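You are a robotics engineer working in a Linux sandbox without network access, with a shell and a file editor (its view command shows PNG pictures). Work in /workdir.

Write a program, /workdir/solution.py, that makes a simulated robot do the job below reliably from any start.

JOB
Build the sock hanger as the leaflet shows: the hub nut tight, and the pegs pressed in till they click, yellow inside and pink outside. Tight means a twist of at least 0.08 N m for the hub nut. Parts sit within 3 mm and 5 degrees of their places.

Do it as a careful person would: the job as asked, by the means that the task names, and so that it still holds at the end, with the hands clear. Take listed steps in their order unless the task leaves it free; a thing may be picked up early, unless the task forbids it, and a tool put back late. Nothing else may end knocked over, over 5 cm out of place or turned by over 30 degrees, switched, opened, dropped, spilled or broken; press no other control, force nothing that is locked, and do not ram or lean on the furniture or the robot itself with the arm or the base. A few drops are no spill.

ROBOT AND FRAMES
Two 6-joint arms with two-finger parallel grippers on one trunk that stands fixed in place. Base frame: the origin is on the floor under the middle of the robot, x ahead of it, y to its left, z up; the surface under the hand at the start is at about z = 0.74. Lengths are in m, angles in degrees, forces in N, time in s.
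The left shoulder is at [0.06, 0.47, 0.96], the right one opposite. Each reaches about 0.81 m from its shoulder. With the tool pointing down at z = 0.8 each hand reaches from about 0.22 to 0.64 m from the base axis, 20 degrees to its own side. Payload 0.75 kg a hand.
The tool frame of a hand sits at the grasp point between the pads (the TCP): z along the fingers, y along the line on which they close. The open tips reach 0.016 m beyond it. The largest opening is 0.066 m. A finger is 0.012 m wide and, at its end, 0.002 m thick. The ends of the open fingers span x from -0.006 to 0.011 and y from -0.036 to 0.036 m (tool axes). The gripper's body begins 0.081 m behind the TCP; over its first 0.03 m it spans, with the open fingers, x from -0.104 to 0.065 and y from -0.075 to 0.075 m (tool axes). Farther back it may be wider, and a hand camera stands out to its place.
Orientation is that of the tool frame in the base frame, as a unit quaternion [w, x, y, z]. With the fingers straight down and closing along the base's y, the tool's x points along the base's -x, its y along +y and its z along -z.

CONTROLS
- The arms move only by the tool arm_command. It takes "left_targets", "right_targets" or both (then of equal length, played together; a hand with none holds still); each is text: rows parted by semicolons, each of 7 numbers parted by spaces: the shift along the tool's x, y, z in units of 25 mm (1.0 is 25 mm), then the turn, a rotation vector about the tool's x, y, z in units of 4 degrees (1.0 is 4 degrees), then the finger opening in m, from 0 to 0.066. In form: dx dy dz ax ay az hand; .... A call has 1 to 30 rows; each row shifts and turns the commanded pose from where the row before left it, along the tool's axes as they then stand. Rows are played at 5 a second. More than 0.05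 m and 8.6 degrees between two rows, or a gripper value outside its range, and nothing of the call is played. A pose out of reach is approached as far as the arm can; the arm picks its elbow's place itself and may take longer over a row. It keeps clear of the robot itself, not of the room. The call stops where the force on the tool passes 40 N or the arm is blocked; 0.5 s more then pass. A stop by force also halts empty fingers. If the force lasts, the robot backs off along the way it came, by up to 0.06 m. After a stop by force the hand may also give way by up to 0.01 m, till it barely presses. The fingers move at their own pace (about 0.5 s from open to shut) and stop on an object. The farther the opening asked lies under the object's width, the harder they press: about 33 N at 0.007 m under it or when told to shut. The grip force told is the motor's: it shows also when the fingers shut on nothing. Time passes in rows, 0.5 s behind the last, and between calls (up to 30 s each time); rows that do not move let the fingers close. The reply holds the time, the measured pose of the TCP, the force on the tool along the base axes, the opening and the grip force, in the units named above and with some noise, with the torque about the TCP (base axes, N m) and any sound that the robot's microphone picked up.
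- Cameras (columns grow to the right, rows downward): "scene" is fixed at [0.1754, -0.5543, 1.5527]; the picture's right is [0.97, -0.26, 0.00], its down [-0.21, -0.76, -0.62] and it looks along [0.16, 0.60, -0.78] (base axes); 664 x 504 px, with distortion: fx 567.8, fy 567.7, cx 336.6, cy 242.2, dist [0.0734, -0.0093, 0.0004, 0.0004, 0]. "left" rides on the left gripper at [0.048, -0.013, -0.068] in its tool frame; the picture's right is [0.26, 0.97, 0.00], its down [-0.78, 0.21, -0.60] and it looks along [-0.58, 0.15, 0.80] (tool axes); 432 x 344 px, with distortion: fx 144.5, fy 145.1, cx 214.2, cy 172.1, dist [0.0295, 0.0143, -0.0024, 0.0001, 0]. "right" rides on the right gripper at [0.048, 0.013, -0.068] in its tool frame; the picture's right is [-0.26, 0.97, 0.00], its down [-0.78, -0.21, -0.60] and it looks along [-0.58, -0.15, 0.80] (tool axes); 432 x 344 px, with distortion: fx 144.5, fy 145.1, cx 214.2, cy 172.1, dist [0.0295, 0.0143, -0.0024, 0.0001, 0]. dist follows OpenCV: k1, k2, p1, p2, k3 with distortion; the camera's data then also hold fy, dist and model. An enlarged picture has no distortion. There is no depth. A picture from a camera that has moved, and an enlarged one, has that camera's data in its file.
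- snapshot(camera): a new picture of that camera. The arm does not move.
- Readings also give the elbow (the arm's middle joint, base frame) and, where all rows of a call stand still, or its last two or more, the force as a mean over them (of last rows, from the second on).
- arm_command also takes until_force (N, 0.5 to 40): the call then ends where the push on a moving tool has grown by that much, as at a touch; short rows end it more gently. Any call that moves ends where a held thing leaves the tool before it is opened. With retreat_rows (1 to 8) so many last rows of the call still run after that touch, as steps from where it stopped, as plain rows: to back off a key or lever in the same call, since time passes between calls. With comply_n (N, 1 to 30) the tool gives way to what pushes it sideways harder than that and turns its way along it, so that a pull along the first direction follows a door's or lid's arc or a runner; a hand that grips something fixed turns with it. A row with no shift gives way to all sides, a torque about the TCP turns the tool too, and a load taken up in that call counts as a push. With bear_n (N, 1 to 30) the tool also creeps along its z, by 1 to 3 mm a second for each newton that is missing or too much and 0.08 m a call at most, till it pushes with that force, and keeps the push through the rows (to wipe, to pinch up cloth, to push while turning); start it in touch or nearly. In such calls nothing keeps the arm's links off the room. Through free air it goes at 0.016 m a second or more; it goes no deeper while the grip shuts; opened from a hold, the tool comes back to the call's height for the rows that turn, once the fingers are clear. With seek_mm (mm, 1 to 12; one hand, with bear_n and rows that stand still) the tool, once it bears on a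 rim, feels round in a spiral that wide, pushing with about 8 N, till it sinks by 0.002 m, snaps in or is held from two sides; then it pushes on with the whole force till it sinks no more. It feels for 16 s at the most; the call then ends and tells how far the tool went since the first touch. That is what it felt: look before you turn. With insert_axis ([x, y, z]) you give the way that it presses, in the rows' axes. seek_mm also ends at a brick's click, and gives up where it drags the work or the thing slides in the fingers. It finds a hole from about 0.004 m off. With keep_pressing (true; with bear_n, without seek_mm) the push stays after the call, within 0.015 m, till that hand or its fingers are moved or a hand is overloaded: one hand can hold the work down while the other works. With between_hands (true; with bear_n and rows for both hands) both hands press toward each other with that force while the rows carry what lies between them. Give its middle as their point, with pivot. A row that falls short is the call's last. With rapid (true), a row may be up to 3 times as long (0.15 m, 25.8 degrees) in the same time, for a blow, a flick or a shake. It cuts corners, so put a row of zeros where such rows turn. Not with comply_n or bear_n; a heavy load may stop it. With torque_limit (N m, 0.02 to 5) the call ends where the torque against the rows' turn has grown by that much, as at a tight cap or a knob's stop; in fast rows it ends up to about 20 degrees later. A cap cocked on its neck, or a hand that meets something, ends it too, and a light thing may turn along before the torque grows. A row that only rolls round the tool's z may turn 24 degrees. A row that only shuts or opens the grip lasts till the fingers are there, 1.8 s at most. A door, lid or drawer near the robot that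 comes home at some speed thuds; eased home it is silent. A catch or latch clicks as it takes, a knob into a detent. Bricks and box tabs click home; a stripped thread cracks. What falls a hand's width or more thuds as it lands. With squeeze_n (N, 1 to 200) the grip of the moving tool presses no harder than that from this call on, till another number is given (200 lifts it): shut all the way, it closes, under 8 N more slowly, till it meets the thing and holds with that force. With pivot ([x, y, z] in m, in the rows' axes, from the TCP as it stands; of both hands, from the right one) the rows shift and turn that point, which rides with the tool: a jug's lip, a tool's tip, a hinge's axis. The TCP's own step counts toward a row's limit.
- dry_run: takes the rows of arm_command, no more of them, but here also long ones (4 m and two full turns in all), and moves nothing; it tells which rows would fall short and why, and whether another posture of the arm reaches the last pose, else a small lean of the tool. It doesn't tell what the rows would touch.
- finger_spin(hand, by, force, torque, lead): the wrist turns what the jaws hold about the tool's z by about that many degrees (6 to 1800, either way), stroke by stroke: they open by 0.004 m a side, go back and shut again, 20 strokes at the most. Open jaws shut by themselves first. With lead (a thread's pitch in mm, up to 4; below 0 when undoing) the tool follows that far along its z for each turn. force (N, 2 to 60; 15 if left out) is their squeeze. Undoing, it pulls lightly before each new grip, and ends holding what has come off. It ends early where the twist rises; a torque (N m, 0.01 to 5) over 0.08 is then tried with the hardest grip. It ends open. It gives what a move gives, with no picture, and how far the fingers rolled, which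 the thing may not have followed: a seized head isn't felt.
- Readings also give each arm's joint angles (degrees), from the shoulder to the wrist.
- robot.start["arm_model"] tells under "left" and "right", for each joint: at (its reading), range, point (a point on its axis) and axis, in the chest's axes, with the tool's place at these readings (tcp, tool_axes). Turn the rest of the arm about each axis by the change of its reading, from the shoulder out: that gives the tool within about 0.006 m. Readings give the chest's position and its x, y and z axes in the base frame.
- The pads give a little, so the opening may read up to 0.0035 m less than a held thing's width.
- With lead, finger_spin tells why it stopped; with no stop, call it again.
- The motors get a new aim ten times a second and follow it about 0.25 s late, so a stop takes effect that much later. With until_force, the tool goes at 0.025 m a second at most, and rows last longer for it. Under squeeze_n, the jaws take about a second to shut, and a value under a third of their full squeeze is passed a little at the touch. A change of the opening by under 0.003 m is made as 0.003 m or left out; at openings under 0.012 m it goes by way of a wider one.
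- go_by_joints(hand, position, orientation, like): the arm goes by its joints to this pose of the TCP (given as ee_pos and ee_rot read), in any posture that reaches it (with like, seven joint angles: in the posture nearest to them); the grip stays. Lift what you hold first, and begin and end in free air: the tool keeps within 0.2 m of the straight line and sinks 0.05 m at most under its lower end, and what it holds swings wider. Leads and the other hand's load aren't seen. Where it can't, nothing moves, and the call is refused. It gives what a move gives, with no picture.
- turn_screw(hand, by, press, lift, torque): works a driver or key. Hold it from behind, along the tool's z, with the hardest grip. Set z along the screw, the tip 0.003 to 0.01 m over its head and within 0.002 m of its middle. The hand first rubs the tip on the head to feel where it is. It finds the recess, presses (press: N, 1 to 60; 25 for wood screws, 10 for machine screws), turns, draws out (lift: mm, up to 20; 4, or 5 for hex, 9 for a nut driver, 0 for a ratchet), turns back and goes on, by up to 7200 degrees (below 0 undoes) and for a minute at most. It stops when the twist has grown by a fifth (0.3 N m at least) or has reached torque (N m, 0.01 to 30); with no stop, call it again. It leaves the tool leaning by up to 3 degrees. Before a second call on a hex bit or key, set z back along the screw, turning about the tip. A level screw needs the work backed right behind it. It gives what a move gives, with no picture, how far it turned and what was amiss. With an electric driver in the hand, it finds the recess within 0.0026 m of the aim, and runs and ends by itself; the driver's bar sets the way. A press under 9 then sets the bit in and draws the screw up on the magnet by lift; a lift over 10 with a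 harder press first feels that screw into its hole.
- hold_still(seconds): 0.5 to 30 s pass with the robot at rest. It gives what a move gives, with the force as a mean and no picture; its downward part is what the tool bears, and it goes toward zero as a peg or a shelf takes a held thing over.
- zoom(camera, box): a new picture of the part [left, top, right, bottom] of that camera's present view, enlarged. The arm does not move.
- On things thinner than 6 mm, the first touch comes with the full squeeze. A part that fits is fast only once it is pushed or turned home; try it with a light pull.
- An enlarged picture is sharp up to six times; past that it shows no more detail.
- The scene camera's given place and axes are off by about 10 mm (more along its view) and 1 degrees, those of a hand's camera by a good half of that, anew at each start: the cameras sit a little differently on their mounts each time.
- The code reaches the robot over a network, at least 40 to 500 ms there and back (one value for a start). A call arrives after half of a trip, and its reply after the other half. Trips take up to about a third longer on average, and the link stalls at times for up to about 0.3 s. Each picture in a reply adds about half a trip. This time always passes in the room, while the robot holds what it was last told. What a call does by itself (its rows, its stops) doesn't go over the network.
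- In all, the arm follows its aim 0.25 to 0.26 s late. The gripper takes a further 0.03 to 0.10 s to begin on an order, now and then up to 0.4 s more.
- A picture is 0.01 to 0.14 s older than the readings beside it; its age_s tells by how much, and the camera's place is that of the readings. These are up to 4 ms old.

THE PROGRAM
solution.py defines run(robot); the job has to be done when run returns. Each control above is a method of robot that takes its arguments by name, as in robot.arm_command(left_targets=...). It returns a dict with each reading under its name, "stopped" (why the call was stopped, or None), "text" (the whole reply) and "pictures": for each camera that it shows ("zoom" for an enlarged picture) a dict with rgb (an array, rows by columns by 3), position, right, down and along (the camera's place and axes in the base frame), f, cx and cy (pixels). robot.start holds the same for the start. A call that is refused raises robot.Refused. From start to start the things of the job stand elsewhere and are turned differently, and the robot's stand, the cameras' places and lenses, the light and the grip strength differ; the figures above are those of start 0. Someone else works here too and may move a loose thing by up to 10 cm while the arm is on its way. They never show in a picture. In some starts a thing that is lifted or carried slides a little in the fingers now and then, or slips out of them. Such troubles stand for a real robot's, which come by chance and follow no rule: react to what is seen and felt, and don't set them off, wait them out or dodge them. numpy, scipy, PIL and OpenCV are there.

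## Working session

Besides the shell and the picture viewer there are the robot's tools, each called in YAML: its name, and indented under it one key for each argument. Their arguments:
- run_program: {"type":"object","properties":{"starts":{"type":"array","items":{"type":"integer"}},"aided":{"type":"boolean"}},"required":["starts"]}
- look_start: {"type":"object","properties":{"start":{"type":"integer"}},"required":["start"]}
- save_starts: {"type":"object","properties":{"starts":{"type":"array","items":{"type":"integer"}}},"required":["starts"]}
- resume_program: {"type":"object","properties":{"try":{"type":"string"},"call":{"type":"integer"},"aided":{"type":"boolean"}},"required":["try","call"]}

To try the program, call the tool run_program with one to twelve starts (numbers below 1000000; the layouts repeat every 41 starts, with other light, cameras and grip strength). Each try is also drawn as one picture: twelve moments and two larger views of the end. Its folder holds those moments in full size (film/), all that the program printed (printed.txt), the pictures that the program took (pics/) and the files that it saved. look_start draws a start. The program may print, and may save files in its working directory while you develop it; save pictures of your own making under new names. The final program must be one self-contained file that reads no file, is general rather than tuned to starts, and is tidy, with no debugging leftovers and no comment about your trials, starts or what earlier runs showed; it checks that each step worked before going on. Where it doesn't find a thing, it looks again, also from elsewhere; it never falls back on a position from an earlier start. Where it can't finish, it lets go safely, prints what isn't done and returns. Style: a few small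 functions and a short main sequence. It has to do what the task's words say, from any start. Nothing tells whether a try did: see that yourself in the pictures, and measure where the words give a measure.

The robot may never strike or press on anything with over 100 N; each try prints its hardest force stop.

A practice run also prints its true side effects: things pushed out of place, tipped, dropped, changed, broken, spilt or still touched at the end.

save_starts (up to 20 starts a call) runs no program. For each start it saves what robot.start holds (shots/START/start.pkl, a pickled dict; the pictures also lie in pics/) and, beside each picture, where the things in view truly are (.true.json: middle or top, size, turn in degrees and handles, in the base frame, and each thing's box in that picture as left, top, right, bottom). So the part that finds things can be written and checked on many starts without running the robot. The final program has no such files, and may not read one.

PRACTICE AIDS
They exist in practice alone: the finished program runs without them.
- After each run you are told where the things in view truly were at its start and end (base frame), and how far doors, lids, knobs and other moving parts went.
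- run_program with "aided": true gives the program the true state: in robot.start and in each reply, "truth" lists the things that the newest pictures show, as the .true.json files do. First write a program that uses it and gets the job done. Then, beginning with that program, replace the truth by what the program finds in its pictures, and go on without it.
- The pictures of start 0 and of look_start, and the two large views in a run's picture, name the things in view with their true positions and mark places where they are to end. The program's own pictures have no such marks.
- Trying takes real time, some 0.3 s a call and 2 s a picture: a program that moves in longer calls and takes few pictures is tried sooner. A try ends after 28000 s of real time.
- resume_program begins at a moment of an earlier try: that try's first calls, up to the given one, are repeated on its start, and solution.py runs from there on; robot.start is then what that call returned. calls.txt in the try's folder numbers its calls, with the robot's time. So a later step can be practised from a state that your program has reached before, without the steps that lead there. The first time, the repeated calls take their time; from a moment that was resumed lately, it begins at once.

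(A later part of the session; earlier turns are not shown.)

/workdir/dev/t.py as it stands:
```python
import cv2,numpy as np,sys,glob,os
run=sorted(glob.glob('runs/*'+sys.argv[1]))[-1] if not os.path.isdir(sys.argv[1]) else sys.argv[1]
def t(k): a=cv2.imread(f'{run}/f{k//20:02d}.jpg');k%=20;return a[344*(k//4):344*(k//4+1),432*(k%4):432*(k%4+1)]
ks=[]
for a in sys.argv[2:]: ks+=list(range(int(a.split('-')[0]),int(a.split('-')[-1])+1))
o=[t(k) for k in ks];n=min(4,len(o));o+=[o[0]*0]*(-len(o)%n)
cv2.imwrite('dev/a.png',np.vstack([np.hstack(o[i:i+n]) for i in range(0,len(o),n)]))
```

View /workdir/start0/pics/000_scene.png

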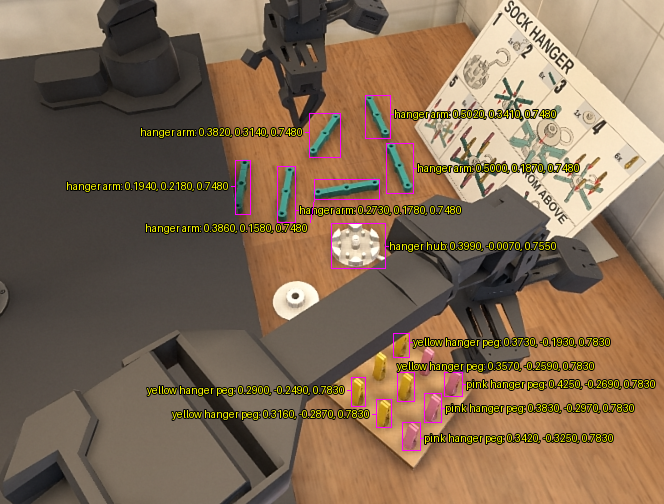

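```bash
cd /workdir; cat dev/q4.py; cp -r src dev/src_034b; time python dev/q3.py go 2>&1 | cut -c1-230
```

```text
exec(open('dev/o.py').read())
P=pics('034_start30'); S=[d for d in P if d['side']=='left' and d['at'][2,3]>990 and 660<d['clock']<735][:4]
o=[]
for d in S:
    p=picture(d); t=Table.__new__(Table); t.patches=[]; top=t.chart(p)
    im=np.dstack([top.astype(np.uint8)*120]*3); im[p.sample(p.masks['teal'],GRID)>.5]=(0,255,255)
    o.append(np.vstack([cv2.resize(d['rgb'],(432,344)),cv2.resize(im[::-1,::-1],(432,232),interpolation=0)])); print(d['at'][:3,3],[(c,len(x),x.mean(0)[:2]) for c,x in t.patches])
cv2.imwrite('dev/a.png',np.hstack(o)[:,:,::-1])
0 [0, 0, 0, 200, 200, 0] 4 2 (14, 10, 8, 6, 5, 3, 2, 2)
1521 q0.69 [-3.2  8.3 69.7] | q0.60 [-2.1  0.4 19.9] d[-0.3  0.8 -0.1]
1557 q0.70 [-8.2  2.  71.4]
1578 q0.70 [-10.8   1.3  72. ] | q0.59 [ 0.6  0.5 25. ] d[-0.7  0.4 -0.7] | q0.63 [-0.2  0.3  7.7] d[ 0.2  0.7 -0.4] | q0.61 [-0.  -0.4  4.8] d[0.4 0.2 0.1]
1613 q0.82 [-5.2 10.1 73.2] | q0.85 [ 3.2 -3.  20.6] d[1.  2.  1.9] | q0.80 [ 0.9 -0.4  4.7] d[ 0.5  0.2 -1.1]
1661 q0.66 [-8.5  5.6 73.6] | q0.64 [-1.6 -2.  19.2] d[-1.8  0.1  4.4] | q0.53 [-3.3 -0.8 -0.9] d[-0.3  0.4  2.7]
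1040 q0.87 [-14.7  -6.8  62.8] | q0.82 [-5.6 -1.4 25.5] d[ 1.  -1.2 -1.4] | q0.79 [-4.9  0.7 10.7] d[ 0.6  0.2 -0.3] | q0.83 [-5.   0.8  8.9] d[ 0.2 -0.3 -0.3]
1124 q0.59 [-15.6 -23.3  71.7]
1159 q0.89 [ -8.5 -10.6  68.4] | q0.88 [ 4.3 -2.  22.6] d[-0.1 -1.3 -0.3] | q0.74 [-0.9  0.5  8.4] d[1.3 1.3 0.4]
1190 q0.64 [ 2.9  7.5 66.5] | q0.55 [-1.3 -5.1 21.7] d[-1.2 -2.  -0.2] | q0.70 [-0.6  0.4  8.3] d[ 1.  -0.3  0.4]
1035 q0.33 [ 78.   10.5 183.8] | q0.26 [ 78.1  11.7 176.7] d[ 1.2 -0.   7.3] | q0.09 [-201.3  -22.8   86.2] d[23.7  0.  -6.2] | q0.12 [-189.6  -26.7   55.7] d[-6.7 -0.3  0.6] | q0.26 [-78.   52.7 168.9] d[ 9.9 -1.3  6.9] | q0.13 [
1084 q0.09 [ 12.6 -56.9  27.7] | q0.13 [  9.3 -46.9   4.3] d[11.7  5.8  8.3] | q0.14 [  2.5 -57.8   1.7] d[-10.8   1.5  -0.9] | q0.11 [ -2.8 -61.3  81.9] d[-2.9 -1.7 -0.6] | q0.00 [-248.5 -176.4   94.5] d[-0.6 -0.1  0. ]
1168 q0.00 [ 77.5 104.5  37.5] | q0.22 [-40.7  72.9 158.3] d[ 6.3 -7.7  2.1] | q0.20 [-43.5  75.  166.3] d[ 2.5 -1.3 -7.6] | q0.15 [ -47.1 -138.7  172.3] d[-2.3 -1.5 -4.1] | q0.25 [ -46.1 -133.2  173.2] d[ 0.7 -5.4 -0.6] | q0.00 [
1 [0, 0, 0, 200, 200, 0] 4 2 (14, 10, 8, 6, 5, 3, 2, 2)
1521 q0.69 [-3.2  8.3 69.7] | q0.75 [-2.4 -0.  16.1] d[0.1 0.5 3.8]
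1557 q0.73 [-8.7  2.  68.2]
1578 q0.84 [-11.    1.3  71.6] | q0.69 [ 0.5  0.5 25. ] d[-0.7  0.4 -1.1] | q0.68 [-0.1 -0.3  7.5] d[ 0.8  0.9 -0.1] | q0.62 [-0.  -0.4  4.8] d[-0.2  0.  -0.2]
1613 q0.77 [-4.8  9.9 71. ] | q0.79 [ 2.9 -3.  19.5] d[0.3 1.5 0.8] | q0.74 [ 0.9 -0.3  4.8] d[ 0.7  0.4 -2.3]
1661 q0.57 [-8.9  5.7 74.3] | q0.69 [-1.7 -2.1 18.6] d[-1.5  0.2  5.8] | q0.58 [-3.1 -0.5 -0.9] d[-0.3  0.8  2.1]
1040 q0.85 [-14.9  -6.8  63.4] | q0.74 [-5.4 -1.3 25.7] d[ 1.1 -0.8 -1. ] | q0.78 [-5.   1.  10.5] d[0.3 0.  0.1] | q0.78 [-5.1  1.   8.2] d[ 0.2 -0.3  0.3]
1124 q0.88 [-14.6 -23.3  68.4]
1159 q0.90 [ -8.5 -10.7  68.6] | q0.86 [ 4.4 -2.  22.6] d[-0.  -1.3 -0. ] | q0.74 [-0.9  0.5  8.4] d[1.4 1.3 0.4]
1190 q0.59 [ 3.1  7.5 66. ] | q0.51 [-1.2 -5.  21.2] d[-1.2 -1.9 -0.1] | q0.58 [-0.5  0.7  8.6] d[ 1.1 -0.2 -0.4]
1035 q0.41 [ 56.8   1.3 186.2] | q0.38 [ 57.3 -11.7 201.9] d[ -3.2  -2.1 -15.5] | q0.00 [-223.3   30.3  105.2] d[-0. -0.  0.] | q0.00 [-213.6   22.8   75.3] d[ 0. -0.  0.] | q0.42 [-74.9  65.5 204.2] d[ 2.5  3.  -8.8] | q0.36 [-72
1084 q0.00 [ 12.9 -61.1  31.2] | q0.00 [  8.9 -64.3  16.1] d[0. 0. 0.] | q0.00 [  8.8 -64.3  12.6] d[0. 0. 0.] | q0.18 [  0.6 -65.9  90. ] d[-1.2  0.1  2.2] | q0.00 [-248.2 -172.8  102.6] d[ 0. -0.  0.]
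1168 q0.00 [ 77.5 104.5  37.5] | q0.20 [-42.   72.6 159.1] d[ 6.7 -7.7  1.3] | q0.18 [-41.5  74.9 163.8] d[ 0.8 -1.4 -4.3] | q0.20 [ -45.6 -136.   175.1] d[-1.6 -4.7 -9.4] | q0.45 [ -43.6 -135.4  175.7] d[ 1.5 -0.9 -0.4] | q0.00 [
1 [0, 0, 0, 3, 3, 0] 4 2 (14, 10, 8, 6, 5, 3, 2, 2)
1521 q0.73 [-3.3  5.6 70.8] | q0.75 [-2.1 -0.3 16.1] d[0.1 0.9 4.6]
1557 q0.86 [-9.5  2.  70.8]
1578 q0.88 [-11.7   1.1  71.7] | q0.62 [ 0.6  0.4 24.8] d[-0.7  0.6 -0.6] | q0.68 [ 0.1 -0.3  8.9] d[ 0.7  1.  -1.8] | q0.61 [ 0.2 -0.4  6.2] d[-0.1 -0.  -0.1]
1613 q0.83 [-4.4 10.9 72.2] | q0.74 [ 2.  -2.7 21.2] d[0.4 1.5 0.4] | q0.82 [0.7 0.2 5.1] d[ 0.6  0.7 -1. ]
1661 q0.78 [-11.5   6.2  72.8] | q0.76 [-0.5 -1.8 22.9] d[-0.4  1.4  0.4] | q0.74 [-1.9 -0.9  1.7] d[-0.4 -0.   3.8]
1040 q0.84 [-15.6  -7.5  60.8] | q0.59 [-6.  -1.5 20.2] d[ 0.8 -2.   2.4] | q0.80 [-5.3  0.7 10.5] d[ 0.6  0.5 -5.5] | q0.82 [-5.5  0.6  8. ] d[ 0.4 -0.4  0.4]
1124 q0.91 [-14.5 -23.6  68.3]
1159 q0.86 [ -8.3 -10.8  68.6] | q0.87 [ 4.4 -2.  22.6] d[-0.1 -1.4 -0. ] | q0.74 [-0.9  0.6  8.6] d[1.5 1.3 0.1]
1190 q0.78 [ 2.8  5.7 66.3] | q0.71 [-1.2 -5.7 20.4] d[-1.1 -2.2  0.6] | q0.77 [-0.5 -0.   7.4] d[ 1.  -0.4  0.1]
1035 q0.40 [ 58.1   1.9 184.6] | q0.44 [ 57.4 -17.6 195.4] d[ -4.4  -1.5 -10.9] | q0.00 [-223.    27.7   98.7] d[0.4 0.1 0.2] | q0.00 [-213.3   20.3   68.9] d[0. 0. 0.] | q0.47 [-67.2  66.4 197.8] d[ 1.5 -0.9 -8.8] | q0.33 [-68.7 
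1084 q0.00 [ 12.9 -61.1  31.2] | q0.00 [  8.9 -64.3  16.1] d[0. 0. 0.] | q0.00 [  8.8 -64.3  12.6] d[0. 0. 0.] | q0.23 [  2.6 -66.2  87.8] d[-0.3 -4.2  4.4] | q0.00 [-250.  -163.9  100.4] d[-0.  0. -0.]
1168 q0.00 [ 77.5 104.5  37.5] | q0.21 [-41.4  71.7 156.9] d[ 5.4 -7.7  3.5] | q0.17 [-43.8  73.4 163.1] d[ 1.7 -1.4 -5.9] | q0.20 [ -43.4 -137.   176.8] d[ -1.   -4.  -11.4] | q0.53 [ -40.4 -136.6  176.9] d[ 1.4 -1.   0.1] | q0.0
1 [0, 0, 0, 3, 3, 0] 4 2 (24, 18, 14, 10, 8, 6, 5, 3, 2, 2)
1521 q0.73 [-3.3  5.6 70.8] | q0.75 [-2.1 -0.3 16.2] d[0.1 1.  4.5]
1557 q0.86 [-9.5  2.  70.8]
1578 q0.88 [-11.7   1.1  71.8] | q0.61 [ 0.6  0.4 24.9] d[-0.7  0.7 -0.6] | q0.70 [ 0.  -0.3  9. ] d[ 0.7  0.9 -1.6] | q0.63 [ 0.2 -0.4  6.2] d[-0.2 -0.  -0.2]
1613 q0.83 [-4.4 10.9 72.2] | q0.85 [ 3.  -2.5 21.2] d[0.5 1.7 0.3] | q0.83 [0.7 0.2 5. ] d[ 0.4  0.5 -1. ]
1661 q0.79 [-11.5   6.2  72.8] | q0.74 [-0.6 -1.8 23. ] d[-0.5  1.3  0.3] | q0.74 [-2.1 -1.   1.4] d[-0.4 -0.2  4.1]
1040 q0.88 [-15.3  -7.5  61.4] | q0.75 [-5.5 -1.2 25.6] d[ 1.  -1.  -2.6] | q0.82 [-5.3  0.7 10.4] d[ 0.6 -0.1  0. ] | q0.55 [-5.7 -0.3  7.2] d[ 1.1 -1.   1.2]
1124 q0.90 [-14.5 -23.6  68.3]
1159 q0.86 [ -8.3 -10.8  68.6] | q0.87 [ 4.3 -2.  22.6] d[-0.1 -1.4  0. ] | q0.73 [-0.9  0.6  8.6] d[1.4 1.3 0.1]
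1190 q0.78 [ 2.8  5.7 66.3] | q0.72 [-1.2 -5.7 20.4] d[-1.1 -2.2  0.6] | q0.77 [-0.5 -0.   7.4] d[ 1.  -0.4  0.2]
1035 q0.52 [ 50.7 -15.1 192.7] | q0.42 [ 63.2  -9.6 213.7] d[  4.5 -10.7 -20.8] | q0.46 [-219.1   27.5  116.7] d[3.2 1.9 0.4] | q0.00 [-209.3   20.2   86.8] d[-0.   0.  -0.1] | q0.40 [-66.2  73.8 208.3] d[-0.4  4.5 -1.9] | q0.34 [
1084 q0.00 [  7.1 -75.   19.3] | q0.00 [  2.8 -77.7   4.2] d[ 0. -0.  0.] | q0.00 [  2.7 -77.7   0.8] d[0. 0. 0.] | q0.28 [ -0.4 -65.8  68.8] d[10.8  4.5 11.5] | q0.00 [-252.4 -164.7   81.4] d[ 0.  0. -0.]
1168 q0.00 [ 97.4 101.7  50.1] | q0.20 [-21.9  75.8 165.4] d[ 8.3 -6.   7.7] | q0.11 [-35.   76.8 160.8] d[6.9 1.  4.8] | q0.27 [ -33.  -131.2  160.1] d[ 2.1 -7.1  2.9] | q0.56 [ -31.  -130.9  159.9] d[ 1.5 -0.9  0.2] | q0.00 [ 61
real	2m11.226s
user	3m36.649s
sys	0m0.549s
```

```bash
cd /workdir; grep -n -B6 -A10 "left the tool" runs/034_start0/log.txt | cut -c1-260 | head -70; grep -l "left the tool\|slid" runs/*/log.txt runs/*/printed.txt 2>/dev/null; ls runs/034_start0
```

```text
16-== seat_arm call 173 t284
17- inspect hub f40 t293 [409.1 234.8] True q0.82 left [406.1 250.5 741.7] -94 
18-  take f42 t329 left hub [407.9 234.2 745.8] q0.83 gap 10.2 lean 0 [-1.   1.9  0.8]
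19-  put f42 t344 [385.  120.  741.7] -107
20- inspect hub f45 t350 [385. 120.] True q0.71 left [390.9 114.1 736.9] -124 
21- inspect arm f47 t369 [387.6 174.6] True q0.70 left [383.5 169.  736.8] -4 
22:   >> 392.0 ['stopped in row 4 (left hand): the held thing left the tool; the commanded pose is now the measured one']
23-a part slipped out of the fingers; trying again
24-== seat_arm call 247 t394
25- inspect hub f52 t400 [390.9 114.1] True q0.82 left [392.6 104.4 740.5] -125 
26-  take f54 t438 left hub [394.8 104.6 741.1] q0.85 gap 10.2 lean 0 [-0.8  0.2 -0.2]
27-  put f54 t454 [410.  230.  740.5] -94
28- inspect hub f57 t460 [410. 230.] True q0.79 left [415.9 242.8 744.9] -98 
29- inspect arm f59 t480 [370.9 188.8] False q0.54 
30- inspect arm f61 t487 [376.5 330.2] False q0.49 
31- inspect arm f63 t494 [510.2 222.4] True q0.80 left [496.9 203.9 731.5] 84 
32-  take f65 t517 left arm [496.6 135.4 739.5] q0.60 gap 10.9 lean 0 [1.2 0.2 0.3]
--
37-  leave f76 t550 q0.65 part 0.71 [-0.   0.  -0.  -0.   0.  -5.2]
38-== seat_arm call 352 t550
39- inspect arm f81 t577 [484.9 259.9] False q0.54 
40- inspect arm f83 t583 [379.3 190.6] False q0.46 
41- inspect arm f85 t590 [299.4 212.9] True q0.78 left [279.7 190.  730.6] -114 
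42-  take f87 t614 left arm [297.4 224.3 737.3] q0.65 gap 12.2 lean 0 [-2.1 -2.  -0. ]
43:   >> 618.2 ['stopped in row 16 (left hand): the held thing left the tool; the commanded pose is now the measured one']
44-a part slipped out of the fingers; trying again
45-== seat_arm call 399 t619
46- inspect hub f90 t629 [416.  237.2] True q0.80 left [424.3 248.  745.3] -97 [-3.3]
47- inspect arm f92 t650 [390.6 193. ] False q0.46 
48- inspect arm f97 t663 [508.4 266.6] True q0.64 left [500.9 361.8 740.5] 85 
49-the arm is not where it was; trying again
50-== seat_arm call 437 t676
51- inspect hub f102 t686 [424.3 248. ] True q0.84 left [424.6 248.8 744.1] -97 [-3.3]
52- inspect arm f104 t705 [394.  191.2] False q0.45 
53- inspect arm f109 t718 [505.  271.6] True q0.60 left [505.1 364.5 734.2] 85 
runs/034_start0/log.txt
runs/029_start1/printed.txt
calls.txt
f00.jpg
f01.jpg
f02.jpg
f03.jpg
f04.jpg
f05.jpg
f06.jpg
f07.jpg
f08.jpg
film
film.png
log.txt
pics
pics.pkl
printed.txt
solution.py
states.pkl
truth.pkl
```

```bash
cd /workdir; grep -n -B4 -A6 "left the tool\|slid" runs/029_start1/printed.txt | cut -c1-260 | head -40; python dev/t.py runs/034_start0 46-52 84-90; grep -h "compare" runs/034_start*/log.txt | awk '{print}' | sed 's/.*F[-0-9]* //' | head -0; for s in 1 0 13 26 30 34; do echo start $s; grep -h "compare" runs/034_start$s/log.txt | sed 's/.*F[-0-9]* //' | tr -d '[]' | awk '{printf "%s/%s/%s ", $1,$2,$3}' | cut -c1-900; echo; done
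```

```text
20- inspect arm f42 t279 [230.  30.] True q0.76 [230.  27. 744.] -69 
21-  take f44 t299 left arm [210.8  78.  743.5] gap 10.9 lean 0 [-0.  -0.4  0.6]
22-  put f44 t311 [210.2  81.3 744. ] -69
23- inspect arm f46 t316 [230.  30.] True q0.77 [228.3  28.1 744.4] -69 
24:   >> 344.8 ['stopped in row 4 (left hand): the held thing left the tool; the commanded pose is now the measured one']
25-a part slipped out of the fingers; trying again
26- inspect hub f51 t352 [309.4 123.8] True q0.78 [309.8 123.5 744. ] 7 [-0.5]
27- inspect arm f57 t376 [392.1  60.2] True q0.73 [229.3  25.1 744.4] -69 
28-  take f59 t400 left arm [208.4  76.1 743.8] gap 10.9 lean 12 [-0.8 -1.6 -0.3]
29-  put f59 t415 [354.6 386.1 744.4] -68
30- inspect arm f61 t420 [375. 335.] True q0.88 [380.7 334.7 741.2] -69 
start 1
0.3/1.1/0. 0.2/1.1/0.5 0./1.7/0.9 0.1/1.3/0.8 0.1/2.1/0.3 -0.1/2.2/0.7 0./2.3/0.7 0.2/2.3/0.8 -0.1/2.4/0.2 -0.4/2.6/0.9 -0.5/2.9/1.1 -0.3/2.9/1.2 -0.9/1.9/0.7 -0.8/1.8/1.2 -0.7/2./0.7 -0.5/1.2/0. 1.1/2.3/0.7 1.2/2.4/1.2 1./2.7/1.2 1.2/2.5/0.8 -0.9/0.6/-0.4 -1.4/-0.1/0.9 -1.5/0.3/0.9 -1.5/0.5/1.1 0.2/2.2/0.7 0.1/1.6/0.5 0.2/1.7/0.6 -1./-1.1/-0.8 -0.4/-2.4/-0.9 -2.3/0.8/1.6 -0.6/-4./-0.4 -1.7/0.8/-0.3 -1.3/-0.3/-0.9 -0./-4.1/-1.6 -0.9/3.1/0.4 -0.9/3.1/0.5 -0.7/2.2/0.9 -2./-0.7/-1. -1.4/-2.4/-0.9 -2.1/-0.4/-0.2 -2.1/-0.5/-0.2 -1.6/-1.3/-1.1 -1.2/-2.4/-0.4 -2.2/0.2/0.2 -2.2/-0.1/0.4 -1.2/0.7/0.4 -1.4/1.4/0.4 -1.5/1.4/0.9 -0.3/-2.6/-0.9 0./-3.5/-0.6 -0.7/-1.6/0. -0.7/-1.8/0. 0.3/-3.7/-0.5 -0./-3./-0.2 -0.1/-2.8/-0. -0.9/-2.4/1.6 -0.7/-3.3/0.1 -1./-2.5/-0.1 -1.4/-2.1/0.6 -1.2/-2.3/0.7 -4.1/3.3/0.4 -4.3/3.4/1.3 -3.7/2.3/0.7 -0.7/-1.1/-0. -0.9/-0.5/-1. -1.6/0.5/-0.3 0./-1.6/0.3 -0.2/-1./0.5 -0.4

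start 0
3.5/8.5/-0.2 -0.6/0.2/-1.6 -0.1/-1./-4.4 -0.2/-1.3/-4.5 -0.2/-1.2/-4.4 

start 13
-1.6/1.3/-0.1 -1.8/0.4/0.4 -1.8/0.8/0.7 -1.8/0.4/0.1 0.1/1.8/0.2 -0./1.2/0.6 -0./1.5/0.7 -0.1/1./0.3 -0.6/-0.5/-0.2 -0.7/-0.4/-0.1 -0.7/-0.2/-0. -0.8/-0.4/-0.1 -0.2/-0.3/0. -0.2/-0.6/0.2 -0.3/-0.4/0.3 -0.2/-0.9/0. 2.5/1.7/-0.5 2.6/1.8/-0.7 2.5/2./-0.6 2.5/1.8/-0.7 -0.2/1./0.2 -0.3/0.5/0.2 -0.2/0.3/0.1 0.5/-0.6/-0. -0.5/-0.2/0.2 -0.6/0.1/-0.6 -0.6/0./-0.2 -0.4/-2.1/-0.8 -1.1/-0.6/-1. -0.9/-1.3/-0.7 -0.4/-2.4/-0.6 0.8/-1.3/0.1 0.8/-1.6/0.5 0.6/-1.3/0.2 0.9/-1.9/0.4 -0.3/1./0.1 -0.3/0.6/0.1 -0.2/-0.1/0.8 0./-0.7/0.6 0.3/0.1/0.2 0.7/-1.5/0.2 0.8/-1.4/0.5 0.7/-1.3/0.5 -0.2/0.1/0.2 -0.2/-0.3/0.4 -0./-0.6/0.3 -0.1/-0.2/0.2 -1./0.6/-0.5 -0.5/-0.8/-0.7 -0.6/-0.3/-0.5 -0.8/-0.1/-0.7 -0.5/-1.5/0.3 -0.2/-2.1/0.4 -0.4/-2.3/0.5 -0.5/-1.9/0.4 -0.4/-2.1/0.6 -0.1/-3./0.4 0./-3.2/0.4 -2.4/0.4/0. -2./-0.8/0. -2./-2./0.6 -2.6/-0.4/0.5 -2.1/-1.7/0.6 -2.1/-1.8/0.7 

start 26
0.6/2.6/0.2 0.4/2.9/0.8 0.3/3.1/0.9 0.4/3./0.9 -0.8/1.8/0.2 -1.2/3.2/0.9 -1.1/3.1/1. -1.1/3.2/1.1 0.4/3.6/0.2 0.3/2.9/0.9 0.1/3.3/1.1 0.1/3.2/0.8 -0.6/-0.6/0.1 -0.7/-0.3/0.2 -0.8/-0.3/0.3 -0.9/-0.1/0.3 0.1/1.3/-0.2 -0./1.3/0.2 -0.2/1.5/0.2 -0.2/1.8/0.4 0.3/1.7/0.4 0.5/0.8/0.5 0.3/1./0.6 0.2/1.2/0.3 

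start 30
0.3/1.8/2.2 0.5/0.9/2.3 0.8/0.2/1.8 0.9/0.2/1.5 0.8/1.2/0.5 0.6/1.4/1.1 0.5/1.3/0.9 0.9/0.9/0.8 -0./-2.1/-0.8 -0.1/-2.2/-0.7 -0.1/-2.7/-1. -0.2/-2.6/-0.9 0.1/0.1/0.4 0.2/-0.5/0.1 0.4/-0.9/0. 0.4/-0.9/-0.3 0.4/1.6/-0.2 0.4/1.5/-0.1 0.3/1.1/-0.2 0.3/1.2/-0.2 

start 34
-0.3/1.3/0.1 -0.3/1./-0.3 -0.3/1.3/-0.1 -0.4/1.6/0.1 -0.2/1.3/0.4 0./0.7/-0.2 -0.1/1.8/0.3 -0.1/1.7/0.1 -1.1/0.9/0.7 -1.1/0.3/0.2 -1.2/1.4/0.7 -1.3/1.7/0.8 0.7/0.1/0.5 0.8/0.4/0.1 0.7/0.5/0.2 0.7/0.7/0.3 -0.1/0.3/0.5 -0.1/-0./0.2 -0.1/0.4/0.3 -0.1/0.1/0.2 -0.9/0.1/0.5 -0.6/1.1/-0.2 -0.6/1.4/-0. -0.5/1.2/-0.8 0.9/1.4/-0.3 0.9/1.5/-0.6 0.9/1.5/-0.6 1.7/3.9/0.6 1.6/4./0.6 1.9/2.3/0.2 1.7/2.2/0.6 0.5/0.3/0.4 0.5/-0./0.8 0.5/-0.1/0.8 0.5/-0.1/1. 1.2/1.7/0.5 1.1/1.8/0.6 1.2/1.1/1.4 1.2/0.9/1.1 -0.4/1.3/-0.7 -0.5/1.2/-0.6 -0.3/0.5/-1. -0.3/0.4/-0.9 -1.1/-0.4/0.5 0.9/2.6/1.2 1./2.5/1. 0.7/2.8/1. 1.1/0.7/0.3 0.8/0.8/0.5 0.4/0.9/0.5 0.5/0.9/0.5 1.7/-1.6/-0.7 1.6/-1.5/-0.7 1.8/-1.5/-1.8 1.7/-1.5/-1.8 1.2/0.8/-0. 1.3/0.6/-0.1 1.2/0.6/-0.1 1.2/0.2/0.2 0.9/1.5/-0.1 1./1.1/0.2 0.9/1./0.4 0.8/1.6/0.1 1./0.7/0.9 1./0.7/1. 1./1.3/0.2 1./1./0.6 1.1/0.7/0.6 1.1/0.7/0.6 0.6/1.6/0.3 0.4/1.7/0.4 0.2/2./0.8 0.9
```

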